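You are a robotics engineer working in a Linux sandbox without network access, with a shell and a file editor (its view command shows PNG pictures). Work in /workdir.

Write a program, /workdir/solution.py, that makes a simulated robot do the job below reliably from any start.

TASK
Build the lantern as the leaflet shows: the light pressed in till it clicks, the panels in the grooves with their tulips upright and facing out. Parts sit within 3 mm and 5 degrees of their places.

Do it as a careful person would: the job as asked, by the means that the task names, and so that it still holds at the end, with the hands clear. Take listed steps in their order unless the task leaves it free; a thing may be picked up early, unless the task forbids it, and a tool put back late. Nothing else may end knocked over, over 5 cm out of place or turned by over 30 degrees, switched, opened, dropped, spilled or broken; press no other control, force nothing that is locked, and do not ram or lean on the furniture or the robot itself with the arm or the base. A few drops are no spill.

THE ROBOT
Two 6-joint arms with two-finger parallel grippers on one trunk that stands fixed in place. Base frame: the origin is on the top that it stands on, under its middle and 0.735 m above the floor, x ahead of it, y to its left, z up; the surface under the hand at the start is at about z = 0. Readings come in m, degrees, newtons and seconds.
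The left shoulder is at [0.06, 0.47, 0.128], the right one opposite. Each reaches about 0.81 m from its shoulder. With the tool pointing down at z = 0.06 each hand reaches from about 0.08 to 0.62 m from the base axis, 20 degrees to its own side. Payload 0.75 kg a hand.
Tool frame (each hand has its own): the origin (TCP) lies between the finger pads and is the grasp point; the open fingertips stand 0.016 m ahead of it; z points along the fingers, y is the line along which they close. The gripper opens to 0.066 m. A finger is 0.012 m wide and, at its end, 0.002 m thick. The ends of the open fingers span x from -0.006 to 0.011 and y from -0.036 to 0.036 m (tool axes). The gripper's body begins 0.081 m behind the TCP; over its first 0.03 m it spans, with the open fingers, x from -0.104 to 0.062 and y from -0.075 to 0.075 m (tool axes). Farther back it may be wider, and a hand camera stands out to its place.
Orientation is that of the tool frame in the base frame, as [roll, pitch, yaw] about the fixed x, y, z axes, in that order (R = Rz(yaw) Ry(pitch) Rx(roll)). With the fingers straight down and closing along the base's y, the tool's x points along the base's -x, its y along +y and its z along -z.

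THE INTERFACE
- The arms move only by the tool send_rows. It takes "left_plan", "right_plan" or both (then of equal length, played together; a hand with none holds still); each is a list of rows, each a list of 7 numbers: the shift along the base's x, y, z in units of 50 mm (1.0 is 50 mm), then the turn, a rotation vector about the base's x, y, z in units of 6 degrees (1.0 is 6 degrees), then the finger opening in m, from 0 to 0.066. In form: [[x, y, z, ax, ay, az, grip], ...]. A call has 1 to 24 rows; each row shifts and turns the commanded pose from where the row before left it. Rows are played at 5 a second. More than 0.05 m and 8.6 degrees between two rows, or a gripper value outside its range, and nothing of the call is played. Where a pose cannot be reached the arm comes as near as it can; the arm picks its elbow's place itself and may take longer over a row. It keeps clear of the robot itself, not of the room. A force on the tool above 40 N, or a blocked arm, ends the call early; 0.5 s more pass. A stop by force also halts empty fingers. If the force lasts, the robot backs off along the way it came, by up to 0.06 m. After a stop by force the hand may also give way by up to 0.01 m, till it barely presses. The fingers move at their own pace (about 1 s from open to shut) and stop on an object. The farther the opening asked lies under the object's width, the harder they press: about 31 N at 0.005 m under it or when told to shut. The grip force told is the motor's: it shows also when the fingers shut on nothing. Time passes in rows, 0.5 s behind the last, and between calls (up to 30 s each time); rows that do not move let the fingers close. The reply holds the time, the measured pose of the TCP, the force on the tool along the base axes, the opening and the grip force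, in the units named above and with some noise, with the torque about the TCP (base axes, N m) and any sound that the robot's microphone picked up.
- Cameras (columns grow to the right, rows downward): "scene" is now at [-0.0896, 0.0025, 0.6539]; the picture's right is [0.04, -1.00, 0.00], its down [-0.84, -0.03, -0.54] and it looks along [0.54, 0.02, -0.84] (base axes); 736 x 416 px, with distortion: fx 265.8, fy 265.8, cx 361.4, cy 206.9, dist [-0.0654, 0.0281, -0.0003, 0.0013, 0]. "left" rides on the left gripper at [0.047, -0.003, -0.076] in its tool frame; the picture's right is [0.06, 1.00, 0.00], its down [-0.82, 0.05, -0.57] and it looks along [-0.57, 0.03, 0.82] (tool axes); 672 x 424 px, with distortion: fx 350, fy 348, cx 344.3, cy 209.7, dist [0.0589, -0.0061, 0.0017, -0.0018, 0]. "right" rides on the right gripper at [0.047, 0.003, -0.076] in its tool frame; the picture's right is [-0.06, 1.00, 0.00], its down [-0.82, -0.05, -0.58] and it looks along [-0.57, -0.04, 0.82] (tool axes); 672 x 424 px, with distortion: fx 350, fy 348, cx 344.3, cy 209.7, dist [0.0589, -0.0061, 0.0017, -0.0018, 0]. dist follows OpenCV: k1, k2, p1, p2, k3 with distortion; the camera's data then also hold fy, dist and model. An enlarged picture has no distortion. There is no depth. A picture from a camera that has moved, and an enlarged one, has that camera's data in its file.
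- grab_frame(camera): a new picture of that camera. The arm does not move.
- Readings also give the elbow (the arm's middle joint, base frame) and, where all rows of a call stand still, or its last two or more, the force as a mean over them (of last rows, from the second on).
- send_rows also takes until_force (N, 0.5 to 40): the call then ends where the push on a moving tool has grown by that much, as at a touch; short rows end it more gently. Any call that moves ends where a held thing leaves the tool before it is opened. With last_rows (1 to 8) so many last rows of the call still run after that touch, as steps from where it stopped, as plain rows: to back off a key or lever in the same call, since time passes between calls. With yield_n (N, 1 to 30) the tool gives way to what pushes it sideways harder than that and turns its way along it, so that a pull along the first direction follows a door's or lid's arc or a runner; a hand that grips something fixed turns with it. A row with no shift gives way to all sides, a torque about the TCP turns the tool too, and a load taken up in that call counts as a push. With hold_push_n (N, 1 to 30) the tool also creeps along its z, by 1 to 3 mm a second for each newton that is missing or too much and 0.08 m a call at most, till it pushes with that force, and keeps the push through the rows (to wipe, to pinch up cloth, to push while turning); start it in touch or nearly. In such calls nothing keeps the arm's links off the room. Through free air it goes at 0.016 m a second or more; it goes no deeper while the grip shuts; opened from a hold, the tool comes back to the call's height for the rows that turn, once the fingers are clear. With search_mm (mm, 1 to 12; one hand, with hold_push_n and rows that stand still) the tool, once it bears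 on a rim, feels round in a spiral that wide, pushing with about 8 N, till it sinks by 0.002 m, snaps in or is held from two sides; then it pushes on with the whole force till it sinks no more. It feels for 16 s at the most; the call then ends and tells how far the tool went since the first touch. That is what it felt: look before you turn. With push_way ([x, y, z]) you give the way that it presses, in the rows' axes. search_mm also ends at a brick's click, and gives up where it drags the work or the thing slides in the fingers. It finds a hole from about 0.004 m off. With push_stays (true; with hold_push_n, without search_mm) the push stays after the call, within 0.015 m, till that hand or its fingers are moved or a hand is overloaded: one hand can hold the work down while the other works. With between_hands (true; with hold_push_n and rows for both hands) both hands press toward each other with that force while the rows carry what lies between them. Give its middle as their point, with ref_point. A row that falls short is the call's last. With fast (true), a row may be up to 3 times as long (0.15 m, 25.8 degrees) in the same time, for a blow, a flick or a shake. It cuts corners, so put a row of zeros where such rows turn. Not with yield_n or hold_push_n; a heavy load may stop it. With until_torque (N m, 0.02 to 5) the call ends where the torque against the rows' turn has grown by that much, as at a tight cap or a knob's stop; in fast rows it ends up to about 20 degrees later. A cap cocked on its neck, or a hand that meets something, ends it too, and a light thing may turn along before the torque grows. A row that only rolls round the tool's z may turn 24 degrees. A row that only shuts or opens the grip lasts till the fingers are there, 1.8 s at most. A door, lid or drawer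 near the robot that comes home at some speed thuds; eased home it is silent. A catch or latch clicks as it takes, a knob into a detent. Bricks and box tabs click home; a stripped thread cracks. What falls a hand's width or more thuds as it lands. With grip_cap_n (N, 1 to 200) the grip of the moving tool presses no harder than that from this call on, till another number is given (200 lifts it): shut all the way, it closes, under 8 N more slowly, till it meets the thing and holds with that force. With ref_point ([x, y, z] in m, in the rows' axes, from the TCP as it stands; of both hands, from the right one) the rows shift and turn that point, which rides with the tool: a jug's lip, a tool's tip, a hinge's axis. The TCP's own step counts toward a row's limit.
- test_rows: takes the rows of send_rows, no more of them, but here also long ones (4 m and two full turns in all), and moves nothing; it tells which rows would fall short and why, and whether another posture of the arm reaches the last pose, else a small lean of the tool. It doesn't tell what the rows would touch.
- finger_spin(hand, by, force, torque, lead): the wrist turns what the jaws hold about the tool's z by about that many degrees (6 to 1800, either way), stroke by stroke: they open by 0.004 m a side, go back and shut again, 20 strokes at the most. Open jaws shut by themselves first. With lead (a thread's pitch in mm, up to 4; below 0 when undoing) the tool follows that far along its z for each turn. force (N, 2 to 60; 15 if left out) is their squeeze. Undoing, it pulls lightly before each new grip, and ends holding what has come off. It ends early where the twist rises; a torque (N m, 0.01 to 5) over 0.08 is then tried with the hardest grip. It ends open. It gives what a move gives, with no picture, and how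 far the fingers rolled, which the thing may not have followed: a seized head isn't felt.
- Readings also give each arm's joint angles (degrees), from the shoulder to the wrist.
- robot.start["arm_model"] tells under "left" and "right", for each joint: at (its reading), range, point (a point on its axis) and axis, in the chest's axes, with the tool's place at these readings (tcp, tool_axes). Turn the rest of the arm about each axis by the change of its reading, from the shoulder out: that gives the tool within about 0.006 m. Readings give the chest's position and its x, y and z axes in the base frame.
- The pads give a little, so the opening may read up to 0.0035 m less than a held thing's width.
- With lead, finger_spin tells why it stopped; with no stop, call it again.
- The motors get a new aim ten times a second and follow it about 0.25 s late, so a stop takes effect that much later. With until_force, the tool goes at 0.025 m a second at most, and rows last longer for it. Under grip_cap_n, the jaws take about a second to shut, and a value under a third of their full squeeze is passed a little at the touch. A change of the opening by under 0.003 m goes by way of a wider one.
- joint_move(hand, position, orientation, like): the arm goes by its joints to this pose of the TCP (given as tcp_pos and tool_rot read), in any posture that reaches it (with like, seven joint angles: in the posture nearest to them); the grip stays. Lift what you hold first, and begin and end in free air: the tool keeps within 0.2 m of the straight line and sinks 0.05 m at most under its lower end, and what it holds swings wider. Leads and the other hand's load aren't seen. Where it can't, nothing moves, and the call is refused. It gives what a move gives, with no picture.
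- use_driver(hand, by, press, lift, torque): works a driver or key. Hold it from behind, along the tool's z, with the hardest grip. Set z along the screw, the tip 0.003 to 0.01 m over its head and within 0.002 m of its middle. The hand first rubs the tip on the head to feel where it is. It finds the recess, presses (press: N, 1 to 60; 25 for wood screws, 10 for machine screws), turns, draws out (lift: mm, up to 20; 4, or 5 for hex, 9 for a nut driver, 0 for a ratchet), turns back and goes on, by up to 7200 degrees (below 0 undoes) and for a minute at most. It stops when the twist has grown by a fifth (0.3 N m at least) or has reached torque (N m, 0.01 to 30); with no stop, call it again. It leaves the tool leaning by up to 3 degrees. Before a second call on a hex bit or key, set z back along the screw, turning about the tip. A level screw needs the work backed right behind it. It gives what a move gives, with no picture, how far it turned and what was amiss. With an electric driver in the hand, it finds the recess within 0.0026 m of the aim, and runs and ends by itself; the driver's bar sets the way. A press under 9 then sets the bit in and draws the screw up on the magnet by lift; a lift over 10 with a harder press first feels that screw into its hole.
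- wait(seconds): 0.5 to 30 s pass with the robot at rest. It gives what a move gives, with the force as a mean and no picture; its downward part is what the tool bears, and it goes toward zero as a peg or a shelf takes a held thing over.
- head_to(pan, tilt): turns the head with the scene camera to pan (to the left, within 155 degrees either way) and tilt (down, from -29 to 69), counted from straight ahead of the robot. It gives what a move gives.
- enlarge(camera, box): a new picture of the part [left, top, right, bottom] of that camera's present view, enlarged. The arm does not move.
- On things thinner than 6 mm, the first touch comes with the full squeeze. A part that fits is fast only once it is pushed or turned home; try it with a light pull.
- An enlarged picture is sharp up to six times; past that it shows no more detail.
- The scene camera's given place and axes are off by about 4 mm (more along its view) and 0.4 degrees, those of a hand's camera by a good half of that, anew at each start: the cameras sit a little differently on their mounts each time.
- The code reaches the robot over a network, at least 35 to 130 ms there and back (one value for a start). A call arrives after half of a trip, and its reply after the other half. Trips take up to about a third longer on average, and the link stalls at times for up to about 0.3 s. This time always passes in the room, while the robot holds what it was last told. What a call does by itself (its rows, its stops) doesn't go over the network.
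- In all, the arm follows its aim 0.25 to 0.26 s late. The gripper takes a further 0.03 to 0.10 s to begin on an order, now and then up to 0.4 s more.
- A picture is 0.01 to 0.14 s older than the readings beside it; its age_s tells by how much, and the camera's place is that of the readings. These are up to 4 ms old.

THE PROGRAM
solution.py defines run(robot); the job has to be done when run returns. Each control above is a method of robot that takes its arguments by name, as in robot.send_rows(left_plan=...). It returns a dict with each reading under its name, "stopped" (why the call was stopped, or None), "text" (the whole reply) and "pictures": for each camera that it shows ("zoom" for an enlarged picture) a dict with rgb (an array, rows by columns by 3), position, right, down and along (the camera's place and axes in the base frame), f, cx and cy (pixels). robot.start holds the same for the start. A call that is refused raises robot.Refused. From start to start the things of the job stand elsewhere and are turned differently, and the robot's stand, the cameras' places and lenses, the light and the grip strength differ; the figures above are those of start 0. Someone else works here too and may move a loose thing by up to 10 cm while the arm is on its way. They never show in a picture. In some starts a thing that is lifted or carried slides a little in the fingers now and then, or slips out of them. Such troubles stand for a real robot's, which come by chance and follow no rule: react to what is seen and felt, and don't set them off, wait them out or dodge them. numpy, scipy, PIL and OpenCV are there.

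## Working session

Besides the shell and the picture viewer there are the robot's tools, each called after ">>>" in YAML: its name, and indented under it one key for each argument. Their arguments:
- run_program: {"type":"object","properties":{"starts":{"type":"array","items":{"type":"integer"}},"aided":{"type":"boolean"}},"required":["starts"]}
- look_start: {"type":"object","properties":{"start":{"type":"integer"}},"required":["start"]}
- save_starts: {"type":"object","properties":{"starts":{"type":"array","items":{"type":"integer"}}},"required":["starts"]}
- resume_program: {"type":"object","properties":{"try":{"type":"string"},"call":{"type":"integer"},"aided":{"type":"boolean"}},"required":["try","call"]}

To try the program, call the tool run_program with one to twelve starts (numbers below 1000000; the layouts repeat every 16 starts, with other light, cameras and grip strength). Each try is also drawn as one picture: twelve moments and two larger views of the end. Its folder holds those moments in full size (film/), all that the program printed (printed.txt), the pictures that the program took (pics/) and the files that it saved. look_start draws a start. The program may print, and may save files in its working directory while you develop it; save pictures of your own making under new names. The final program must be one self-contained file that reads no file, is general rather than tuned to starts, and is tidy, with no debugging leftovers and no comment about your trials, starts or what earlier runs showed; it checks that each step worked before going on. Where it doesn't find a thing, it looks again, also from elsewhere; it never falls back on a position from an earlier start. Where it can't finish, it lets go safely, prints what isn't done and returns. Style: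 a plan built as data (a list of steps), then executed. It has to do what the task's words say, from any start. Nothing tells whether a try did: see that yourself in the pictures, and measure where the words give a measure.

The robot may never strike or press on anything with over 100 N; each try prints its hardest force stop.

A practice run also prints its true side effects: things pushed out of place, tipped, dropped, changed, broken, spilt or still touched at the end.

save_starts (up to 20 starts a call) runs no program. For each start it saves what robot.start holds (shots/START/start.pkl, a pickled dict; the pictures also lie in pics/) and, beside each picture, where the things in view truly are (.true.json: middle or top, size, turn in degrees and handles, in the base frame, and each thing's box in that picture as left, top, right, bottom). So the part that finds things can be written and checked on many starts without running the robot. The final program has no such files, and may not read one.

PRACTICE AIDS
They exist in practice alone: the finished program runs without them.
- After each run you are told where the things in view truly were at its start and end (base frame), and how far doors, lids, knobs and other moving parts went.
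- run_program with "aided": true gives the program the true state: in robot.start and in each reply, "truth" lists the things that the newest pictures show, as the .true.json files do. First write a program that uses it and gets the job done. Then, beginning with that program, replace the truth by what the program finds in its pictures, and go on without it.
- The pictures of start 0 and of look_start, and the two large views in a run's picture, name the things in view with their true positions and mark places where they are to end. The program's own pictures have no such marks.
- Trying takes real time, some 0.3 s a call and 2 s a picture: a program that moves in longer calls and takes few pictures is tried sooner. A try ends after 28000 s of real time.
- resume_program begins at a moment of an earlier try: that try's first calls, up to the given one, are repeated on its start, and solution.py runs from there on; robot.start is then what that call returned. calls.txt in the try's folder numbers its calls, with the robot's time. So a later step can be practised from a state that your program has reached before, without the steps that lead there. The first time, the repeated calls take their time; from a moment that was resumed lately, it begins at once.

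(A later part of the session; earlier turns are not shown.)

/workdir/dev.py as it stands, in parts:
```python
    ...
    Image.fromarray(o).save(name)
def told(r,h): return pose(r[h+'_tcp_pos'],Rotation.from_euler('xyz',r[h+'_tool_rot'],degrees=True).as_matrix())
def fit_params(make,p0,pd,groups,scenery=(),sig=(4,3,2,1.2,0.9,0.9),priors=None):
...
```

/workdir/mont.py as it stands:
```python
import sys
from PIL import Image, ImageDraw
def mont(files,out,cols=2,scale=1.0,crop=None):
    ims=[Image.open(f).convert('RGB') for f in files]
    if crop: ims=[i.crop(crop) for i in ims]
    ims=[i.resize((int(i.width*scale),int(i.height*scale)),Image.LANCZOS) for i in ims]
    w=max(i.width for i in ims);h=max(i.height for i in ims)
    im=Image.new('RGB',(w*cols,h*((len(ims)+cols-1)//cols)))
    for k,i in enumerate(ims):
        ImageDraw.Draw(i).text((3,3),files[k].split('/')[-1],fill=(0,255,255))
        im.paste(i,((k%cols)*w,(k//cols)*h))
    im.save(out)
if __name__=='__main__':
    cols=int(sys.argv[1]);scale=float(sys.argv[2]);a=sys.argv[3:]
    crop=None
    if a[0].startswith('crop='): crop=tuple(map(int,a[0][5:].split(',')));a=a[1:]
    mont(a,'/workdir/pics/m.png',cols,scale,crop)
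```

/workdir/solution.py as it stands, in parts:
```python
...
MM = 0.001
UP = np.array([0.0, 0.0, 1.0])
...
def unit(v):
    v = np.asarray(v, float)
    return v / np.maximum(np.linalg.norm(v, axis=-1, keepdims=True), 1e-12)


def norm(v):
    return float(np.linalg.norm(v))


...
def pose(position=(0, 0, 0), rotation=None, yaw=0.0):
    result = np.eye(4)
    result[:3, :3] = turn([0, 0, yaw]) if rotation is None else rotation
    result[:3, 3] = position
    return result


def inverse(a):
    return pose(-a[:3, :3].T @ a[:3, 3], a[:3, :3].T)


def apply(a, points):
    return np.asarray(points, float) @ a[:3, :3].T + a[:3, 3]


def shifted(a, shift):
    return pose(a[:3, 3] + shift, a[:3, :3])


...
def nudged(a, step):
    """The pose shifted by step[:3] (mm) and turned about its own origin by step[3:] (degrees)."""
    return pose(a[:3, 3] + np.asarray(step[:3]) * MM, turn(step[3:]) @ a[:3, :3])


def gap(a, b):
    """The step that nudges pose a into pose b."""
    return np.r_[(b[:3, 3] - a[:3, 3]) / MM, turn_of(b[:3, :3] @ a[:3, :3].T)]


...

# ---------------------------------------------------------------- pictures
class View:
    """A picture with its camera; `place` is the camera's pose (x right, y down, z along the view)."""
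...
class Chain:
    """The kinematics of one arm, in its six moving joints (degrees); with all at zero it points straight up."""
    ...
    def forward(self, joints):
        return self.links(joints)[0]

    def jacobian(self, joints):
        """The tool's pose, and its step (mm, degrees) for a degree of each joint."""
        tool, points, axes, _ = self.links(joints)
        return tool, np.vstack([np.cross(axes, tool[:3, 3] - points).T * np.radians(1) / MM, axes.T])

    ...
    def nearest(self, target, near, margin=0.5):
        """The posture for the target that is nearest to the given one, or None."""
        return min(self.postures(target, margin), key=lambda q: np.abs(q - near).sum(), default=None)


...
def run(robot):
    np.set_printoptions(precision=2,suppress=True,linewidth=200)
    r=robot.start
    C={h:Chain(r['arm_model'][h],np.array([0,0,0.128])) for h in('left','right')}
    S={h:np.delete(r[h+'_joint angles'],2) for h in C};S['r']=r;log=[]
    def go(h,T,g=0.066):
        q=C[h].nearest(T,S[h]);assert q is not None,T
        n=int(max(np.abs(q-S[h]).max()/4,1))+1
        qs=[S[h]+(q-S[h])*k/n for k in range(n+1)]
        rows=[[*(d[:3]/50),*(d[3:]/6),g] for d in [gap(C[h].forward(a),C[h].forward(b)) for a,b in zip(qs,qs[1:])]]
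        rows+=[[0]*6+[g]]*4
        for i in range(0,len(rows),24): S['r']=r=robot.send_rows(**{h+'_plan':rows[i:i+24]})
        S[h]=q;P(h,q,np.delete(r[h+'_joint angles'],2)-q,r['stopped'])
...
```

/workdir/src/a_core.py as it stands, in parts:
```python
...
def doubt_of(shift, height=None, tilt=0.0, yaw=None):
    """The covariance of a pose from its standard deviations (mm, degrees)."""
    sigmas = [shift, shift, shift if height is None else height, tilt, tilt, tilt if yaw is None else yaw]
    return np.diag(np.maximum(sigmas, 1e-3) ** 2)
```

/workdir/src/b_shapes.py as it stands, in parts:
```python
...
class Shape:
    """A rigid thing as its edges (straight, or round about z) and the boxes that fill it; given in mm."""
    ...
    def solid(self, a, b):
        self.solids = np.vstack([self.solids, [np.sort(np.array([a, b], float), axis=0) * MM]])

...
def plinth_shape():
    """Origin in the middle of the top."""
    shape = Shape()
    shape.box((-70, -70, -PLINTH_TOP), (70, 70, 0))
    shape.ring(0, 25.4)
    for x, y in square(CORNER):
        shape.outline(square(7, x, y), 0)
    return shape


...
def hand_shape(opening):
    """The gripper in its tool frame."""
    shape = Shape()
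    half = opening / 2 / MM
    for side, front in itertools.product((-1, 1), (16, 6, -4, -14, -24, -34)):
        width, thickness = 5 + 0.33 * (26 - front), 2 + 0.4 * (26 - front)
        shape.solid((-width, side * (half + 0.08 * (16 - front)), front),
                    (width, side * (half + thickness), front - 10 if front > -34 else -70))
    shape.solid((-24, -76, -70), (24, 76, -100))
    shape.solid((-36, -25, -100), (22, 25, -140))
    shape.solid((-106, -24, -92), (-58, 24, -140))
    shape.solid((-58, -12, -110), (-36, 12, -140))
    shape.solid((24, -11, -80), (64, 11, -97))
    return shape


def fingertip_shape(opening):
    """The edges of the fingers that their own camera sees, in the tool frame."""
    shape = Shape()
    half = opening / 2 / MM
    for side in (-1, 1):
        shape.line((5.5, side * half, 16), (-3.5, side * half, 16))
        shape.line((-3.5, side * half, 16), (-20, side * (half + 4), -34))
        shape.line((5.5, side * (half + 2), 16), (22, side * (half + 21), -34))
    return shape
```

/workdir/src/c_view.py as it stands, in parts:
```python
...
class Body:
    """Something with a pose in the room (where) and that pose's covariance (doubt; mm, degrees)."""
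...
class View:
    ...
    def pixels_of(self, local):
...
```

```bash
cd /workdir; python3 - <<'EOF'
import re
s=open('src/b_shapes.py').read()
a=s.index("        shape.line((5.5, side * half, 16), (-3.5");b=s.index("    return shape",a)
s=s[:a]+"""        shape.line((8.2, side * half, 16), (-1.8, side * half, 16))
        shape.line((-1.8, side * half, 16), (-17.3, side * (half + 4.1), -30))
        shape.line((8.2, side * (half + 1.8), 16), (15.4, side * (half + 17.2), -20))
"""+s[b:]
s=s.replace("""        width, thickness = 5 + 0.33 * (26 - front), 2 + 0.4 * (26 - front)
        shape.solid((-width, side * (half + 0.08 * (16 - front)), front),
                    (width, side * (half + thickness), front - 10 if front > -34 else -70))""","""        back = 26 - front
        shape.solid((-2 - 0.34 * back, side * (half + 0.08 * (16 - front)), front),
                    (8.2 + 0.24 * back, side * (half + 2 + 0.42 * back), front - 10 if front > -34 else -70))""")
open('src/b_shapes.py','w').write(s)
EOF
cat > src/e_arm.py <<'EOF'
class Trouble(Exception):
    """A step did not work."""


class Calibration:
    """Learns from camera fixes how far the tool truly lies from its reading, as a smooth function of the joints."""

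    def __init__(self, chain):
        self.chain, self.joints, self.features, self.errors, self.noises = chain, [], [], [], []
        self.weights = self.inverse = None

    def _features(self, joints):
        """What one standard deviation of each joint offset, sag and mounting error does to the tool."""
        tool, slope = self.chain.jacobian(joints)
        lever = (tool[:3, 3] - self.chain.shoulder) / MM
        lean = np.vstack([np.cross(np.eye(3), lever).T * np.radians(1), np.eye(3)])
        hand, fore, upper = np.hypot(*tool[:2, 2]), *np.sin(np.radians([joints[1] + joints[2], joints[1] + 11]))
        sag = np.column_stack([slope[:, 1] * (upper + 0.6 * fore), slope[:, 2] * fore,
                               slope[:, 3] * slope[2, 3] / 3.5, slope[:, 4] * slope[2, 4] / 3.5, slope[:, 2] * hand])
        own = np.kron(np.diag([1.0, 0.4]), tool[:3, :3])
        return np.hstack([slope * [1.5, 1.5, 2.0, 2.5, 2.5, 3.0], 0.5 * sag, 3.0 * np.eye(6)[:, :3], 0.4 * lean, own])

    def _covariance(self, joints, features):
        near = np.exp(-0.5 * (((np.array(self.joints) - joints) / [25, 25, 30, 40, 40, 90]) ** 2).sum(1))
        return np.hstack([features @ other.T + share * doubt_of(1.0, tilt=0.3)
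                          for other, share in zip(self.features, near)])

    def add(self, joints, error, noise):
        self.joints.append(joints)
        self.features.append(self._features(joints))
        self.errors.append(error)
        self.noises.append(noise + doubt_of(0.4, tilt=0.15))
        total = np.vstack([self._covariance(*known) for known in zip(self.joints, self.features)])
        for k, block in enumerate(self.noises):
            total[6 * k:6 * k + 6, 6 * k:6 * k + 6] += block
        self.inverse = np.linalg.inv(total)
        self.weights = self.inverse @ np.concatenate(self.errors)

    def error(self, joints):
        return self._covariance(joints, self._features(joints)) @ self.weights if self.joints else np.zeros(6)

    def doubt(self, joints):
        features = self._features(joints)
        doubt = features @ features.T + doubt_of(1.2, tilt=0.36)
        if self.joints:
            shared = self._covariance(joints, features)
            doubt -= shared @ self.inverse @ shared.T
        return doubt


class Arm:
    """One arm: its readings, where its tool truly is, and how it is moved."""
    OPEN = 0.066
    SLACK = np.array([0.22, 0.55, 0.18, 0.12, 0.14, 0.25])  # how far a joint trails its aim for friction, degrees

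    def __init__(self, rig, side):
        start = rig.robot.start
        self.rig, self.side = rig, side
        self.chain = Chain(start["arm_model"][side], np.array(start["chest position"]))
        self.calibration = Calibration(self.chain)
        self.read(start)
        self.aim, self.grip = self.joints, self.OPEN
        self.told_mount = self.mount = inverse(self.chain.forward(self.joints)) @ View(start["pictures"][side]).told
        self.load, self.hold = None, None

    def read(self, reply):
        """Takes in a reply; the joint angles are sharpened with the finer readings of the tool and the elbow."""
        value = {name: np.array(reply[f"{self.side}_{name}"], float)
                 for name in ("joint angles", "tcp_pos", "tool_rot", "elbow", "force", "opening")}
        joints = value["joint angles"][self.chain.moving]
        tool, slope = self.chain.jacobian(joints)
        _, points, axes, _ = self.chain.links(joints)
        elbow = np.cross(axes, points[2] - points).T * np.radians(1) / MM * [1, 1, 0, 0, 0, 0]
        told = pose(value["tcp_pos"], Rotation.from_euler("xyz", value["tool_rot"], degrees=True).as_matrix())
        weights = np.repeat([10, 20, 4, 20, 20], 3)
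        misses = np.r_[gap(tool, told), (value["elbow"] - points[2]) / MM, np.zeros(6)]
        self.joints = joints + np.linalg.lstsq(np.vstack([slope, elbow, np.eye(6)]) * weights[:, None],
                                               misses * weights, rcond=None)[0]
        self.force, self.opening = value["force"], float(value["opening"])

    def tool_at(self, joints):
        return nudged(self.chain.forward(joints), self.calibration.error(joints))

    @property
    def tool(self):
        return self.tool_at(self.joints)

    def joints_for(self, target, near=None):
        """The joint readings at which the tool truly is at the target, or None."""
        joints = self.joints if near is None else near
        for _ in range(3):
            joints = self.chain.nearest(nudged(target, -self.calibration.error(joints)), joints)
            if joints is None:
                return None
        return joints

    def line(self, joints, target, step=0.015):
        """The postures along the straight way from a posture to the target, or None where the arm can't follow."""
        start = self.tool_at(joints)
        way = gap(start, target)
        count = int(max(norm(way[:3]) * MM / step, norm(way[3:]) / 5)) + 1
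        path = [joints]
        for k in range(count):
            path.append(self.joints_for(nudged(start, way * (k + 1) / count), path[-1]))
            if path[-1] is None or np.abs(path[-1] - path[-2]).max() > 25:
                return None
        return path[1:]

    def bodies(self, joints=None):
        """The hand and the links, as things that hide or are in the way."""
        joints = self.joints if joints is None else joints
        _, points, _, rotations = self.chain.links(joints)
        tool = self.tool_at(joints)
        bodies = [Body("hand", hand_shape(self.opening), tool)]
        for low, high, where in (((-30, -30, -140), (30, 30, -215), tool),
                                 ((-28, -38, -30), (28, 38, 320), pose(points[2], rotations[2])),
                                 ((-30, -50, 0), (60, 50, 330), pose(points[1], rotations[1])),
                                 ((-55, -65, -128), (55, 65, 30), pose(points[1], rotations[0]))):
            bodies.append(Body("link", Shape(), where))
            bodies[-1].shape.solid(low, high)
        return bodies

    def play(self, path, grip=None, **options):
        """Leads the aim through the postures, one to a row; returns the last reply."""
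        self.grip = self.grip if grip is None else grip
        poses = [self.chain.forward(joints) for joints in [self.aim, *path]]
        rows = []
        for a, b in zip(poses, poses[1:]):
            step = gap(a, b)
            parts = int(max(norm(step[:3]) / 45, norm(step[3:]) / 8)) + 1
            rows += [[*(step / parts / [50, 50, 50, 6, 6, 6]).tolist(), float(self.grip)]] * parts
        for first in range(0, len(rows), 24):
            reply = self.rig.call("send_rows", **{f"{self.side}_plan": rows[first:first + 24]}, **options)
            if reply["stopped"]:
                self.aim = self.joints
                return reply
        self.aim = self.joints if "hold_push_n" in options else path[-1]
        return reply

    def follow(self, path, grip=None):
        """Moves through free air."""
        reply = self.play(path, grip)
        self.aim = self.joints + np.clip(self.aim - self.joints, -1.3 * self.SLACK, 1.3 * self.SLACK)
        if reply["stopped"]:
            raise Trouble(f"the {self.side} arm was stopped: {reply['stopped']}")

    def path_to(self, target, step=0.015):
        path = self.line(self.joints, target, step)
        if path is None:
            raise Trouble(f"the {self.side} arm can't reach {np.round(target[:3, 3], 3)}")
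        return path

    def leading(self, path):
        """The aims that make the joints, which trail for friction, follow the path."""
        aims, lead, last = [], np.clip(self.aim - self.joints, -self.SLACK, self.SLACK), self.joints
        for joints in path:
            lead = np.clip(0.5 * lead + self.SLACK * (joints - last) / 0.06, -self.SLACK, self.SLACK)
            aims.append(joints + lead)
            last = joints
        return aims

    def move(self, target, step=0.015, grip=None):
        """Moves the tool straight to the target through free air, slowing down at the end."""
        path = [self.joints, *self.path_to(target, step)]
        ending = [path[-2] + share * (path[-1] - path[-2]) for share in (0.6, 0.9, 1.0)]
        self.follow(self.leading(path[1:-1] + ending), grip)

    def set_grip(self, opening, **options):
        self.play([self.aim] * 2, opening, **options)


EOF
cat > src/f_rig.py <<'EOF'
# ---------------------------------------------------------------- the robot in its room
def distance(points, body):
    """How far each point lies outside the body."""
    local = apply(inverse(body.where), points)[:, None]
    beyond = np.maximum(body.shape.solids[:, 0] - local, local - body.shape.solids[:, 1])
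    return (np.linalg.norm(np.maximum(beyond, 0), axis=2) + np.minimum(beyond.max(2), 0)).min(1)


class Rig:
    """Both arms, the cameras, and the things as far as they are known."""

    def __init__(self, robot):
        self.robot, self.things, self.heard = robot, [], ""
        self.arms = [Arm(self, "left"), Arm(self, "right")]
        self.lenses = {name: View(picture) for name, picture in robot.start["pictures"].items()}
        self.head = Body("scene camera", where=self.lenses["scene"].told, doubt=doubt_of(5, 7, 0.45))
        mast = Shape()
        mast.solid((-90, -45, 0), (60, 45, 60))
        mast.solid((-150, -30, 0), (35, 30, 500))
        self.fixtures = [Body("mast", mast, pose())]

    def call(self, control, **arguments):
        reply = getattr(self.robot, control)(**arguments)
        self.heard += " ".join(line for line in reply["text"].lower().splitlines() if "sound" in line or "heard" in line)
        for arm in self.arms:
            arm.read(reply)
            if arm.load:
                arm.load.where = arm.tool @ arm.hold
        return reply

    def other(self, arm):
        return self.arms[1 - self.arms.index(arm)]

    # pictures
    def turn_head(self, pan, tilt):
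        error = inverse(self.lenses["scene"].told) @ self.head.where
        self.call("head_to", pan=pan, tilt=tilt)
        self.call("wait", seconds=0.5)
        self.lenses["scene"] = View(self.robot.grab_frame(camera="scene")["pictures"]["scene"])
        self.head.where = self.lenses["scene"].told @ error

    def _picture(self, camera, place, points):
        """A picture that is enlarged to show the points, or the whole one."""
        lens = self.lenses[camera]
        if points is not None:
            pixels = np.clip(lens.pixels_of(apply(inverse(place), points)), 0, lens.size)
            half = lens.size / 2 * max(1 / 6, (np.ptp(pixels, axis=0) / lens.size).max())
            if half[0] < 0.42 * lens.size[0]:
                middle = np.clip((pixels.min(0) + pixels.max(0)) / 2, half, lens.size - half)
                box = np.r_[middle - half, middle + half].round().astype(int).tolist()
                return self.robot.enlarge(camera=camera, box=box)["pictures"]["zoom"]
        return self.robot.grab_frame(camera=camera)["pictures"][camera]

    def scene_view(self, points):
        return View(self._picture("scene", self.head.where, points), self.head,
                    blockers=[body for arm in self.arms for body in arm.bodies()])

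    def hand_view(self, arm, points=None, carrier=None):
        """A view from the arm's camera; the carrier is its hand, shared by views from one standpoint."""
        if carrier is None:
            carrier = Body(arm.side, hand_shape(arm.opening), arm.tool, arm.calibration.doubt(arm.joints))
        picture = self._picture(arm.side, carrier.where @ arm.mount, points)
        return View(picture, carrier, arm.mount, [carrier, *self.other(arm).bodies()])

    # moving without touching
    def clearance(self, arm, path, opening=None, load=None, spare=(), enough=0.03, alone=False):
        """The least distance, along the postures, from the arm and its load (a shape and its hold) to all else."""
        skin = hand_shape(arm.opening if opening is None else opening).skin()
        if load:
            skin = np.vstack([skin, apply(load[1], load[0].skin())])
        obstacles = [body for body in self.things + self.fixtures if body not in spare and body is not arm.load]
        obstacles += [] if alone else self.other(arm).bodies()
        spans = [apply(body.where, body.shape.corners()) for body in obstacles]
        error, least = arm.calibration.error(path[len(path) // 2]), enough
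        for joints in path:
            told, points = arm.chain.links(joints)[:2]
            tool = nudged(told, error if len(path) < 8 else arm.calibration.error(joints))
            hand = apply(tool, skin)
            links = np.vstack([np.linspace(points[2], points[4], 14), np.linspace(points[4], apply(tool, (0, 0, -0.15)), 3)])
            cloud, radii = np.vstack([hand, links]), np.r_[np.zeros(len(hand)), np.full(len(links), 0.04)]
            from_base = np.linalg.norm(hand[:, :2] - points[0, :2], axis=1) - np.where(hand[:, 2] < 0.045, 0.105, 0.07)
            least = min(least, from_base.min(), (cloud[:, 2] - radii).min() + 0.008)
            low, high = cloud.min(0) - 0.04 - enough, cloud.max(0) + 0.04 + enough
            for body, span in zip(obstacles, spans):
                if (span.max(0) > low).all() and (span.min(0) < high).all():
                    near = ((cloud > span.min(0) - enough - radii[:, None]) & (cloud < span.max(0) + enough + radii[:, None])).all(1)
                    if near.any():
                        least = min(least, (distance(cloud[near], body) - radii[near]).min())
        return least

    def route(self, arm, goal):
        """Postures that lead the arm to the goal posture clear of everything."""
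        load = (arm.load.shape, arm.hold) if arm.load else None
        need = min(0.015, 0.8 * self.clearance(arm, [arm.joints], load=load), 0.8 * self.clearance(arm, [goal], load=load))
        need = min(need, need / 0.8) - 0.001

        def leg(a, b):
            count = int((np.abs(b - a) / [2.5, 3, 3, 5, 5, 7]).max()) + 1
            path = [a + (b - a) * (k + 1) / count for k in range(count)]
            return path if self.clearance(arm, path, load=load, enough=0.016) >= need else None

        def lifted(joints, height):
            tool = arm.chain.forward(joints)
            inward = unit((arm.chain.shoulder - tool[:3, 3]) * [1, 1, 0])
            for pull in (0.0, 0.03, 0.06, 0.1, 0.15, -0.05):
                found = arm.chain.nearest(shifted(tool, UP * max(0.0, height - tool[2, 3]) + pull * inward), joints, 2.0)
                if found is not None and np.abs(found - joints).max() < 70:
                    return found
            return joints

        random = np.random.default_rng(1)
        plans = [[]] + [vias for height in (0.22, 0.27, 0.32, 0.37) for vias in (
            [lifted(arm.joints, height)], [lifted(goal, height)], [lifted(arm.joints, height), lifted(goal, height)])]
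        plans += [[np.clip(lifted(end, 0.3) + random.normal(size=6) * 10, *(arm.chain.range + [4, -4]).T)
                   for end in (arm.joints, goal)] for _ in range(25)]
        for vias in plans:
            path = []
            for a, b in zip([arm.joints, *vias], [*vias, goal]):
                part = leg(a, b)
                if part is None:
                    break
                path += part
            else:
                return path
        raise Trouble(f"the {arm.side} arm has no free way")

    def travel(self, arm, goal, grip=None):
        if np.abs(goal - arm.joints).max() > 1.0 or grip not in (None, arm.grip):
            path = [arm.joints, *self.route(arm, goal)]
            arm.follow(path[1:-1] + [path[-2] + share * (goal - path[-2]) for share in (0.6, 0.9, 1.0)], grip)

    def park(self, arm):
        self.travel(arm, np.array([5.0, -22.0, 85.0, 0.0, 105.0, 0.0]), None if arm.load else Arm.OPEN)


def around(point, radius, height=None):
    """The corners of a box about a point."""
    height = radius if height is None else height
    return point + np.array(list(itertools.product((-radius, radius), (-radius, radius), (-height, height))))


def extent(body, margin=0.0):
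    corners = body.shape.corners()
    return apply(body.where, corners + margin * np.sign(corners - corners.mean(0)))


EOF
cat > devrun.py <<'EOF'
import pickle, time, traceback
np.set_printoptions(precision=2,suppress=True,linewidth=200)
def P(*a): print(*[round(float(x),2) if isinstance(x,(float,np.floating)) else x for x in a],file=open('out.txt','a'))
EOF
cat > build.sh <<'EOF'
#!/bin/bash
cd /workdir; cat src/[a-y]_*.py devrun.py "$@" > solution.py; python3 -c "import ast;ast.parse(open('solution.py').read())"
EOF
cat > e1.py <<'EOF'
def run(robot):
    rig=Rig(robot)
    for arm in rig.arms:
        arm.move(pose([*arm.tool[:2,3]*[0.95,1]+[0,0.05*np.sign(arm.chain.shoulder[1])],max(arm.tool[2,3],0.26)],arm.tool[:3,:3]),0.03)
        rig.park(arm)
    rig.turn_head(0,55)
    for y in (0.17,-0.35): rig.scene_view(around(np.array([0.35,y,0.03]),0.26,0.03))
EOF
./build.sh e1.py
```

```text
(no output)
```

>>> run_program:
  starts: [1,2,3,4,5,7,8,11,12,13,14,15]
  aided: true

```text
start 1: the program ran to its end; ended at 14 s after 9 calls; force stops 0; side effects: none; picture: runs/008_start1/film.png
truly, at the start (base frame, m): lantern plinth middle [0.216, -0.025, 0.014], turned -90.0 degrees; grooved post middle [0.161, 0.351, 0.089], turned 0.0 degrees; tulip panel middle [0.164, -0.245, 0.073], turned -90.0 degrees; grooved post middle [0.161, 0.287, 0.089], turned 0.0 degrees; tulip panel middle [0.234, -0.245, 0.073], turned -90.0 degrees; grooved post middle [0.161, 0.223, 0.089], turned -180.0 degrees; tulip panel middle [0.304, -0.245, 0.073], turned -90.0 degrees; grooved post middle [0.161, 0.159, 0.089], turned -90.0 degrees; tulip panel middle [0.374, -0.245, 0.073], turned -90.0 degrees; top frame middle [0.311, 0.255, 0.026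], turned -90.0 degrees; lantern lid middle [0.338, -0.457, 0.025], turned 66.0 degrees; puck light middle [0.149, -0.358, 0.023], turned 121.0 degrees; post board middle [0.266, 0.255, 0.013], turned -90.0 degrees; lantern leaflet middle [0.526, 0.065, 0.133], turned -91.0 degrees; panel board middle [0.266, -0.305, 0.013], turned -90.0 degrees
truly, at the end (base frame, m): lantern plinth middle [0.216, -0.025, 0.014], turned -90.0 degrees; grooved post middle [0.161, 0.351, 0.089], turned 0.0 degrees; tulip panel middle [0.164, -0.245, 0.073], turned -90.0 degrees; grooved post middle [0.161, 0.287, 0.089], turned 0.0 degrees; tulip panel middle [0.234, -0.245, 0.073], turned -90.0 degrees; grooved post middle [0.161, 0.223, 0.089], turned -180.0 degrees; tulip panel middle [0.304, -0.245, 0.073], turned -90.0 degrees; grooved post middle [0.161, 0.159, 0.089], turned -90.0 degrees; tulip panel middle [0.374, -0.245, 0.073], turned -90.0 degrees; top frame middle [0.311, 0.255, 0.026], turned -90.0 degrees; lantern lid middle [0.338, -0.457, 0.025], turned 66.0 degrees; puck light middle [0.149, -0.358, 0.023], turned 121.0 degrees; panel board middle [0.266, -0.305, 0.013], turned -90.0 degrees; post board middle [0.266, 0.255, 0.013], turned -90.0 degrees

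start 2: the program ran to its end; ended at 15 s after 9 calls; force stops 0; side effects: none; picture: runs/008_start2/film.png
truly, at the start (base frame, m): lantern plinth middle [0.316, -0.075, 0.014], turned -90.0 degrees; grooved post middle [0.261, 0.301, 0.089], turned 0.0 degrees; tulip panel middle [0.264, -0.295, 0.073], turned -90.0 degrees; grooved post middle [0.261, 0.237, 0.089], turned 0.0 degrees; tulip panel middle [0.334, -0.295, 0.073], turned -90.0 degrees; grooved post middle [0.261, 0.173, 0.089], turned 180.0 degrees; tulip panel middle [0.404, -0.295, 0.073], turned -90.0 degrees; grooved post middle [0.261, 0.109, 0.089], turned -90.0 degrees; tulip panel middle [0.474, -0.295, 0.073], turned -90.0 degrees; top frame middle [0.411, 0.205, 0.026], turned -90.0 degrees; lantern lid middle [0.3, -0.497, 0.026], turned 12.0 degrees; puck light middle [0.445, -0.531, 0.014], turned -11.0 degrees; post board middle [0.366, 0.205, 0.013], turned -90.0 degrees; panel board middle [0.366, -0.355, 0.013], turned -90.0 degrees; lantern leaflet middle [0.632, -0.073, 0.133], turned -91.0 degrees
truly, at the end (base frame, m): lantern plinth middle [0.316, -0.075, 0.014], turned -90.0 degrees; grooved post middle [0.261, 0.301, 0.089], turned 0.0 degrees; tulip panel middle [0.264, -0.295, 0.073], turned -90.0 degrees; grooved post middle [0.261, 0.237, 0.089], turned 0.0 degrees; tulip panel middle [0.334, -0.295, 0.073], turned -90.0 degrees; grooved post middle [0.261, 0.173, 0.089], turned 180.0 degrees; tulip panel middle [0.404, -0.295, 0.073], turned -90.0 degrees; grooved post middle [0.261, 0.109, 0.089], turned -90.0 degrees; tulip panel middle [0.474, -0.295, 0.073], turned -90.0 degrees; top frame middle [0.411, 0.205, 0.026], turned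 -90.0 degrees; lantern lid middle [0.3, -0.497, 0.026], turned 12.0 degrees; puck light middle [0.445, -0.531, 0.014], turned -11.0 degrees; panel board middle [0.366, -0.355, 0.013], turned -90.0 degrees; post board middle [0.366, 0.205, 0.013], turned -90.0 degrees

start 3: the program ran to its end; ended at 16 s after 9 calls; force stops 0; side effects: none; picture: runs/008_start3/film.png
truly, at the start (base frame, m): lantern plinth middle [0.316, -0.075, 0.014], turned -90.0 degrees; grooved post middle [0.261, 0.301, 0.089], turned 0.0 degrees; tulip panel middle [0.262, -0.307, 0.073], turned -94.0 degrees; grooved post middle [0.261, 0.237, 0.089], turned 0.0 degrees; tulip panel middle [0.332, -0.312, 0.073], turned -94.0 degrees; grooved post middle [0.261, 0.173, 0.089], turned 180.0 degrees; tulip panel middle [0.402, -0.317, 0.073], turned -94.0 degrees; grooved post middle [0.261, 0.109, 0.089], turned -90.0 degrees; tulip panel middle [0.471, -0.322, 0.073], turned -94.0 degrees; top frame middle [0.411, 0.205, 0.026], turned -90.0 degrees; lantern lid middle [0.495, -0.472, 0.027], turned -132.0 degrees; puck light middle [0.307, -0.455, 0.023], turned 41.0 degrees; post board middle [0.366, 0.205, 0.013], turned -90.0 degrees; lantern leaflet middle [0.632, -0.057, 0.133], turned -89.0 degrees; panel board middle [0.359, -0.374, 0.013], turned -94.0 degrees
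truly, at the end (base frame, m): lantern plinth middle [0.316, -0.075, 0.014], turned -90.0 degrees; grooved post middle [0.261, 0.301, 0.089], turned 0.0 degrees; tulip panel middle [0.262, -0.307, 0.073], turned -94.0 degrees; grooved post middle [0.261, 0.237, 0.089], turned 0.0 degrees; tulip panel middle [0.332, -0.312, 0.073], turned -94.0 degrees; grooved post middle [0.261, 0.173, 0.089], turned 180.0 degrees; tulip panel middle [0.402, -0.317, 0.073], turned -94.0 degrees; grooved post middle [0.261, 0.109, 0.089], turned -90.0 degrees; tulip panel middle [0.471, -0.322, 0.073], turned -94.0 degrees; top frame middle [0.411, 0.205, 0.026], turned -90.0 degrees; lantern lid middle [0.495, -0.472, 0.027], turned -132.0 degrees; puck light middle [0.307, -0.455, 0.023], turned 41.0 degrees; panel board middle [0.359, -0.374, 0.013], turned -94.0 degrees; post board middle [0.366, 0.205, 0.013], turned -90.0 degrees

start 4: the program ran to its end; ended at 15 s after 9 calls; force stops 0; side effects: none; picture: runs/008_start4/film.png
truly, at the start (base frame, m): lantern plinth middle [0.316, -0.075, 0.014], turned -90.0 degrees; grooved post middle [0.261, 0.301, 0.089], turned 0.0 degrees; tulip panel middle [0.264, -0.295, 0.073], turned -90.0 degrees; grooved post middle [0.261, 0.237, 0.089], turned 0.0 degrees; tulip panel middle [0.334, -0.295, 0.073], turned -90.0 degrees; grooved post middle [0.261, 0.173, 0.089], turned 180.0 degrees; tulip panel middle [0.404, -0.295, 0.073], turned -90.0 degrees; grooved post middle [0.261, 0.109, 0.089], turned -90.0 degrees; tulip panel middle [0.474, -0.295, 0.073], turned -90.0 degrees; top frame middle [0.411, 0.205, 0.026], turned -90.0 degrees; lantern lid middle [0.522, -0.439, 0.026], turned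 49.0 degrees; puck light middle [0.206, -0.458, 0.02], turned 25.0 degrees; post board middle [0.366, 0.205, 0.013], turned -90.0 degrees; panel board middle [0.366, -0.355, 0.013], turned -90.0 degrees; lantern leaflet middle [0.63, -0.07, 0.133], turned -91.0 degrees
truly, at the end (base frame, m): lantern plinth middle [0.316, -0.075, 0.014], turned -90.0 degrees; grooved post middle [0.261, 0.301, 0.089], turned 0.0 degrees; tulip panel middle [0.264, -0.295, 0.073], turned -90.0 degrees; grooved post middle [0.261, 0.237, 0.089], turned 0.0 degrees; tulip panel middle [0.334, -0.295, 0.073], turned -90.0 degrees; grooved post middle [0.261, 0.173, 0.089], turned 180.0 degrees; tulip panel middle [0.404, -0.295, 0.073], turned -90.0 degrees; grooved post middle [0.261, 0.109, 0.089], turned -90.0 degrees; tulip panel middle [0.474, -0.295, 0.073], turned -90.0 degrees; top frame middle [0.411, 0.205, 0.026], turned -90.0 degrees; lantern lid middle [0.522, -0.439, 0.026], turned 49.0 degrees; puck light middle [0.206, -0.458, 0.02], turned 25.0 degrees; panel board middle [0.366, -0.355, 0.013], turned -90.0 degrees; post board middle [0.366, 0.205, 0.013], turned -90.0 degrees

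start 5: the program ran to its end; ended at 15 s after 9 calls; force stops 0; side effects: none; picture: runs/008_start5/film.png
truly, at the start (base frame, m): lantern plinth middle [0.316, -0.075, 0.014], turned -90.0 degrees; grooved post middle [0.261, 0.301, 0.089], turned 0.0 degrees; tulip panel middle [0.259, -0.308, 0.073], turned -89.0 degrees; grooved post middle [0.261, 0.237, 0.089], turned 0.0 degrees; tulip panel middle [0.329, -0.306, 0.073], turned -89.0 degrees; grooved post middle [0.261, 0.173, 0.089], turned -180.0 degrees; tulip panel middle [0.399, -0.305, 0.073], turned -89.0 degrees; grooved post middle [0.261, 0.109, 0.089], turned -90.0 degrees; tulip panel middle [0.469, -0.304, 0.073], turned -89.0 degrees; top frame middle [0.411, 0.205, 0.026], turned -90.0 degrees; lantern lid middle [0.398, -0.539, 0.023], turned -121.0 degrees; puck light middle [0.201, -0.281, 0.02], turned 109.0 degrees; post board middle [0.366, 0.205, 0.013], turned -90.0 degrees; panel board middle [0.362, -0.366, 0.013], turned -89.0 degrees; lantern leaflet middle [0.63, -0.075, 0.133], turned -89.0 degrees
truly, at the end (base frame, m): lantern plinth middle [0.316, -0.075, 0.014], turned -90.0 degrees; grooved post middle [0.261, 0.301, 0.089], turned 0.0 degrees; tulip panel middle [0.259, -0.308, 0.073], turned -89.0 degrees; grooved post middle [0.261, 0.237, 0.089], turned 0.0 degrees; tulip panel middle [0.329, -0.306, 0.073], turned -89.0 degrees; grooved post middle [0.261, 0.173, 0.089], turned -180.0 degrees; tulip panel middle [0.399, -0.305, 0.073], turned -89.0 degrees; grooved post middle [0.261, 0.109, 0.089], turned -90.0 degrees; tulip panel middle [0.469, -0.304, 0.073], turned -89.0 degrees; top frame middle [0.411, 0.205, 0.026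], turned -90.0 degrees; lantern lid middle [0.398, -0.539, 0.023], turned -121.0 degrees; puck light middle [0.201, -0.281, 0.02], turned 109.0 degrees; panel board middle [0.362, -0.366, 0.013], turned -89.0 degrees; post board middle [0.366, 0.205, 0.013], turned -90.0 degrees

start 7: the program ran to its end; ended at 14 s after 9 calls; force stops 0; side effects: none; picture: runs/008_start7/film.png
truly, at the start (base frame, m): lantern plinth middle [0.316, -0.075, 0.014], turned -90.0 degrees; grooved post middle [0.261, 0.301, 0.089], turned 0.0 degrees; tulip panel middle [0.264, -0.295, 0.073], turned -90.0 degrees; grooved post middle [0.261, 0.237, 0.089], turned 0.0 degrees; tulip panel middle [0.334, -0.295, 0.073], turned -90.0 degrees; grooved post middle [0.261, 0.173, 0.089], turned -180.0 degrees; tulip panel middle [0.404, -0.295, 0.073], turned -90.0 degrees; grooved post middle [0.261, 0.109, 0.089], turned -90.0 degrees; tulip panel middle [0.474, -0.295, 0.073], turned -90.0 degrees; top frame middle [0.411, 0.205, 0.026], turned -90.0 degrees; lantern lid middle [0.458, -0.547, 0.022], turned 134.0 degrees; puck light middle [0.16, -0.359, 0.014], turned -163.0 degrees; post board middle [0.366, 0.205, 0.013], turned -90.0 degrees; panel board middle [0.366, -0.355, 0.013], turned -90.0 degrees; lantern leaflet middle [0.634, -0.075, 0.133], turned -90.0 degrees
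truly, at the end (base frame, m): lantern plinth middle [0.316, -0.075, 0.014], turned -90.0 degrees; grooved post middle [0.261, 0.301, 0.089], turned 0.0 degrees; tulip panel middle [0.264, -0.295, 0.073], turned -90.0 degrees; grooved post middle [0.261, 0.237, 0.089], turned 0.0 degrees; tulip panel middle [0.334, -0.295, 0.073], turned -90.0 degrees; grooved post middle [0.261, 0.173, 0.089], turned -180.0 degrees; tulip panel middle [0.404, -0.295, 0.073], turned -90.0 degrees; grooved post middle [0.261, 0.109, 0.089], turned -90.0 degrees; tulip panel middle [0.474, -0.295, 0.073], turned -90.0 degrees; top frame middle [0.411, 0.205, 0.026], turned -90.0 degrees; lantern lid middle [0.458, -0.547, 0.022], turned 134.0 degrees; puck light middle [0.16, -0.359, 0.014], turned -163.0 degrees; panel board middle [0.366, -0.355, 0.013], turned -90.0 degrees; post board middle [0.366, 0.205, 0.013], turned -90.0 degrees

start 8: the program ran to its end; ended at 17 s after 10 calls; force stops 0; side effects: none; picture: runs/008_start8/film.png
truly, at the start (base frame, m): lantern plinth middle [0.316, 0.025, 0.014], turned -90.0 degrees; grooved post middle [0.261, 0.401, 0.089], turned 0.0 degrees; tulip panel middle [0.26, -0.211, 0.073], turned -89.0 degrees; grooved post middle [0.261, 0.337, 0.089], turned 0.0 degrees; tulip panel middle [0.33, -0.21, 0.073], turned -89.0 degrees; grooved post middle [0.261, 0.273, 0.089], turned -180.0 degrees; tulip panel middle [0.4, -0.209, 0.073], turned -89.0 degrees; grooved post middle [0.261, 0.209, 0.089], turned -90.0 degrees; tulip panel middle [0.47, -0.208, 0.073], turned -89.0 degrees; top frame middle [0.411, 0.305, 0.026], turned -90.0 degrees; lantern lid middle [0.388, -0.34, 0.027], turned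 -65.0 degrees; panel board middle [0.363, -0.269, 0.013], turned -89.0 degrees; post board middle [0.366, 0.305, 0.013], turned -90.0 degrees; lantern leaflet middle [0.63, 0.031, 0.133], turned -89.0 degrees
truly, at the end (base frame, m): lantern plinth middle [0.316, 0.025, 0.014], turned -90.0 degrees; grooved post middle [0.261, 0.401, 0.089], turned 0.0 degrees; tulip panel middle [0.26, -0.211, 0.073], turned -89.0 degrees; grooved post middle [0.261, 0.337, 0.089], turned 0.0 degrees; tulip panel middle [0.33, -0.21, 0.073], turned -89.0 degrees; grooved post middle [0.261, 0.273, 0.089], turned -180.0 degrees; tulip panel middle [0.4, -0.209, 0.073], turned -89.0 degrees; grooved post middle [0.261, 0.209, 0.089], turned -90.0 degrees; tulip panel middle [0.47, -0.208, 0.073], turned -89.0 degrees; top frame middle [0.411, 0.305, 0.026], turned -90.0 degrees; lantern lid middle [0.388, -0.34, 0.027], turned -65.0 degrees; puck light middle [0.53, -0.263, 0.019], turned -121.0 degrees; post board middle [0.366, 0.305, 0.013], turned -90.0 degrees; panel board middle [0.363, -0.269, 0.013], turned -89.0 degrees

start 11: the program ran to its end; ended at 15 s after 9 calls; force stops 0; side effects: none; picture: runs/008_start11/film.png
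truly, at the start (base frame, m): lantern plinth middle [0.316, -0.075, 0.014], turned -90.0 degrees; grooved post middle [0.261, 0.301, 0.089], turned 0.0 degrees; tulip panel middle [0.264, -0.295, 0.073], turned -90.0 degrees; grooved post middle [0.261, 0.237, 0.089], turned 0.0 degrees; tulip panel middle [0.334, -0.295, 0.073], turned -90.0 degrees; grooved post middle [0.261, 0.173, 0.089], turned 180.0 degrees; tulip panel middle [0.404, -0.295, 0.073], turned -90.0 degrees; grooved post middle [0.261, 0.109, 0.089], turned -90.0 degrees; tulip panel middle [0.474, -0.295, 0.073], turned -90.0 degrees; top frame middle [0.411, 0.205, 0.026], turned -90.0 degrees; lantern lid middle [0.427, -0.516, 0.024], turned -115.0 degrees; puck light middle [0.164, -0.238, 0.014], turned -85.0 degrees; post board middle [0.366, 0.205, 0.013], turned -90.0 degrees; panel board middle [0.366, -0.355, 0.013], turned -90.0 degrees; lantern leaflet middle [0.629, -0.069, 0.133], turned -90.0 degrees
truly, at the end (base frame, m): lantern plinth middle [0.316, -0.075, 0.014], turned -90.0 degrees; grooved post middle [0.261, 0.301, 0.089], turned 0.0 degrees; tulip panel middle [0.264, -0.295, 0.073], turned -90.0 degrees; grooved post middle [0.261, 0.237, 0.089], turned 0.0 degrees; tulip panel middle [0.334, -0.295, 0.073], turned -90.0 degrees; grooved post middle [0.261, 0.173, 0.089], turned 180.0 degrees; tulip panel middle [0.404, -0.295, 0.073], turned -90.0 degrees; grooved post middle [0.261, 0.109, 0.089], turned -90.0 degrees; tulip panel middle [0.474, -0.295, 0.073], turned -90.0 degrees; top frame middle [0.411, 0.205, 0.026], turned -90.0 degrees; lantern lid middle [0.427, -0.516, 0.024], turned -115.0 degrees; puck light middle [0.164, -0.238, 0.014], turned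 -85.0 degrees; panel board middle [0.366, -0.355, 0.013], turned -90.0 degrees; post board middle [0.366, 0.205, 0.013], turned -90.0 degrees

start 12: the program ran to its end; ended at 14 s after 9 calls; force stops 0; side effects: none; picture: runs/008_start12/film.png
truly, at the start (base frame, m): lantern plinth middle [0.316, -0.025, 0.014], turned -90.0 degrees; grooved post middle [0.261, 0.351, 0.089], turned 0.0 degrees; tulip panel middle [0.26, -0.259, 0.073], turned -88.0 degrees; grooved post middle [0.261, 0.287, 0.089], turned 0.0 degrees; tulip panel middle [0.33, -0.256, 0.073], turned -88.0 degrees; grooved post middle [0.261, 0.223, 0.089], turned 180.0 degrees; tulip panel middle [0.4, -0.254, 0.073], turned -88.0 degrees; grooved post middle [0.261, 0.159, 0.089], turned -90.0 degrees; tulip panel middle [0.47, -0.252, 0.073], turned -88.0 degrees; top frame middle [0.411, 0.255, 0.026], turned -90.0 degrees; lantern lid middle [0.472, -0.402, 0.027], turned 134.0 degrees; puck light middle [0.214, -0.401, 0.021], turned -131.0 degrees; post board middle [0.366, 0.255, 0.013], turned -90.0 degrees; panel board middle [0.364, -0.315, 0.013], turned -88.0 degrees; lantern leaflet middle [0.632, -0.05, 0.133], turned -91.0 degrees
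truly, at the end (base frame, m): lantern plinth middle [0.316, -0.025, 0.014], turned -90.0 degrees; grooved post middle [0.261, 0.351, 0.089], turned 0.0 degrees; tulip panel middle [0.26, -0.259, 0.073], turned -88.0 degrees; grooved post middle [0.261, 0.287, 0.089], turned 0.0 degrees; tulip panel middle [0.33, -0.256, 0.073], turned -88.0 degrees; grooved post middle [0.261, 0.223, 0.089], turned 180.0 degrees; tulip panel middle [0.4, -0.254, 0.073], turned -88.0 degrees; grooved post middle [0.261, 0.159, 0.089], turned -90.0 degrees; tulip panel middle [0.47, -0.252, 0.073], turned -88.0 degrees; top frame middle [0.411, 0.255, 0.026], turned -90.0 degrees; lantern lid middle [0.472, -0.402, 0.027], turned 134.0 degrees; puck light middle [0.214, -0.401, 0.021], turned -131.0 degrees; panel board middle [0.364, -0.315, 0.013], turned -88.0 degrees; post board middle [0.366, 0.255, 0.013], turned -90.0 degrees

start 13: the program ran to its end; ended at 15 s after 9 calls; force stops 0; side effects: none; picture: runs/008_start13/film.png
truly, at the start (base frame, m): lantern plinth middle [0.316, -0.075, 0.014], turned -90.0 degrees; grooved post middle [0.261, 0.301, 0.089], turned 0.0 degrees; tulip panel middle [0.272, -0.305, 0.073], turned -92.0 degrees; grooved post middle [0.261, 0.237, 0.089], turned 0.0 degrees; tulip panel middle [0.342, -0.308, 0.073], turned -92.0 degrees; grooved post middle [0.261, 0.173, 0.089], turned 180.0 degrees; tulip panel middle [0.412, -0.31, 0.073], turned -92.0 degrees; grooved post middle [0.261, 0.109, 0.089], turned -90.0 degrees; tulip panel middle [0.482, -0.313, 0.073], turned -92.0 degrees; top frame middle [0.411, 0.205, 0.026], turned -90.0 degrees; lantern lid middle [0.448, -0.499, 0.027], turned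 137.0 degrees; puck light middle [0.169, -0.2, 0.014], turned -26.0 degrees; post board middle [0.366, 0.205, 0.013], turned -90.0 degrees; panel board middle [0.372, -0.369, 0.013], turned -92.0 degrees; lantern leaflet middle [0.634, -0.075, 0.133], turned -90.0 degrees
truly, at the end (base frame, m): lantern plinth middle [0.316, -0.075, 0.014], turned -90.0 degrees; grooved post middle [0.261, 0.301, 0.089], turned 0.0 degrees; tulip panel middle [0.272, -0.305, 0.073], turned -92.0 degrees; grooved post middle [0.261, 0.237, 0.089], turned 0.0 degrees; tulip panel middle [0.342, -0.308, 0.073], turned -92.0 degrees; grooved post middle [0.261, 0.173, 0.089], turned 180.0 degrees; tulip panel middle [0.412, -0.31, 0.073], turned -92.0 degrees; grooved post middle [0.261, 0.109, 0.089], turned -90.0 degrees; tulip panel middle [0.482, -0.313, 0.073], turned -92.0 degrees; top frame middle [0.411, 0.205, 0.026], turned -90.0 degrees; lantern lid middle [0.448, -0.499, 0.027], turned 137.0 degrees; puck light middle [0.169, -0.2, 0.014], turned -26.0 degrees; panel board middle [0.372, -0.369, 0.013], turned -92.0 degrees; post board middle [0.366, 0.205, 0.013], turned -90.0 degrees

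start 14: the program ran to its end; ended at 15 s after 9 calls; force stops 0; side effects: none; picture: runs/008_start14/film.png
truly, at the start (base frame, m): lantern plinth middle [0.316, -0.075, 0.014], turned -90.0 degrees; grooved post middle [0.261, 0.301, 0.089], turned 0.0 degrees; tulip panel middle [0.264, -0.295, 0.073], turned -90.0 degrees; grooved post middle [0.261, 0.237, 0.089], turned 0.0 degrees; tulip panel middle [0.334, -0.295, 0.073], turned -90.0 degrees; grooved post middle [0.261, 0.173, 0.089], turned -180.0 degrees; tulip panel middle [0.404, -0.295, 0.073], turned -90.0 degrees; grooved post middle [0.261, 0.109, 0.089], turned -90.0 degrees; tulip panel middle [0.474, -0.295, 0.073], turned -90.0 degrees; top frame middle [0.411, 0.205, 0.026], turned -90.0 degrees; lantern lid middle [0.285, -0.477, 0.027], turned -99.0 degrees; puck light middle [0.616, -0.369, 0.014], turned 5.0 degrees; post board middle [0.366, 0.205, 0.013], turned -90.0 degrees; panel board middle [0.366, -0.355, 0.013], turned -90.0 degrees; lantern leaflet middle [0.634, -0.075, 0.133], turned -90.0 degrees
truly, at the end (base frame, m): lantern plinth middle [0.316, -0.075, 0.014], turned -90.0 degrees; grooved post middle [0.261, 0.301, 0.089], turned 0.0 degrees; tulip panel middle [0.264, -0.295, 0.073], turned -90.0 degrees; grooved post middle [0.261, 0.237, 0.089], turned 0.0 degrees; tulip panel middle [0.334, -0.295, 0.073], turned -90.0 degrees; grooved post middle [0.261, 0.173, 0.089], turned -180.0 degrees; tulip panel middle [0.404, -0.295, 0.073], turned -90.0 degrees; grooved post middle [0.261, 0.109, 0.089], turned -90.0 degrees; tulip panel middle [0.474, -0.295, 0.073], turned -90.0 degrees; top frame middle [0.411, 0.205, 0.026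], turned -90.0 degrees; lantern lid middle [0.285, -0.477, 0.027], turned -99.0 degrees; puck light middle [0.616, -0.369, 0.014], turned 5.0 degrees; panel board middle [0.366, -0.355, 0.013], turned -90.0 degrees; post board middle [0.366, 0.205, 0.013], turned -90.0 degrees

start 15: the program ran to its end; ended at 15 s after 10 calls; force stops 0; side effects: none; picture: runs/008_start15/film.png
truly, at the start (base frame, m): lantern plinth middle [0.316, 0.025, 0.014], turned -90.0 degrees; grooved post middle [0.261, 0.401, 0.089], turned 0.0 degrees; tulip panel middle [0.267, -0.199, 0.073], turned -95.0 degrees; grooved post middle [0.261, 0.337, 0.089], turned 0.0 degrees; tulip panel middle [0.337, -0.205, 0.073], turned -95.0 degrees; grooved post middle [0.261, 0.273, 0.089], turned -180.0 degrees; tulip panel middle [0.406, -0.211, 0.073], turned -95.0 degrees; grooved post middle [0.261, 0.209, 0.089], turned -90.0 degrees; tulip panel middle [0.476, -0.217, 0.073], turned -95.0 degrees; top frame middle [0.411, 0.305, 0.026], turned -90.0 degrees; lantern lid middle [0.312, -0.369, 0.027], turned 8.0 degrees; puck light middle [0.194, -0.308, 0.019], turned 52.0 degrees; post board middle [0.366, 0.305, 0.013], turned -90.0 degrees; panel board middle [0.363, -0.268, 0.013], turned -95.0 degrees; lantern leaflet middle [0.632, -0.025, 0.133], turned -90.0 degrees
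truly, at the end (base frame, m): lantern plinth middle [0.316, 0.025, 0.014], turned -90.0 degrees; grooved post middle [0.261, 0.401, 0.089], turned 0.0 degrees; tulip panel middle [0.267, -0.199, 0.073], turned -95.0 degrees; grooved post middle [0.261, 0.337, 0.089], turned 0.0 degrees; tulip panel middle [0.337, -0.205, 0.073], turned -95.0 degrees; grooved post middle [0.261, 0.273, 0.089], turned -180.0 degrees; tulip panel middle [0.406, -0.211, 0.073], turned -95.0 degrees; grooved post middle [0.261, 0.209, 0.089], turned -90.0 degrees; tulip panel middle [0.476, -0.217, 0.073], turned -95.0 degrees; top frame middle [0.411, 0.305, 0.026], turned -90.0 degrees; lantern lid middle [0.312, -0.369, 0.027], turned 8.0 degrees; puck light middle [0.194, -0.308, 0.019], turned 52.0 degrees; post board middle [0.366, 0.305, 0.013], turned -90.0 degrees; panel board middle [0.363, -0.268, 0.013], turned -95.0 degrees
```

```bash
cd /workdir
python3 mont.py 3 0.85 crop=130,20,700,400 $(for s in 1 2 3 4 5 7 8 11 12 13 14 15; do ls runs/008_start$s/pics/*zoom.png | tail -1; done)
```

```text
(no output)
```

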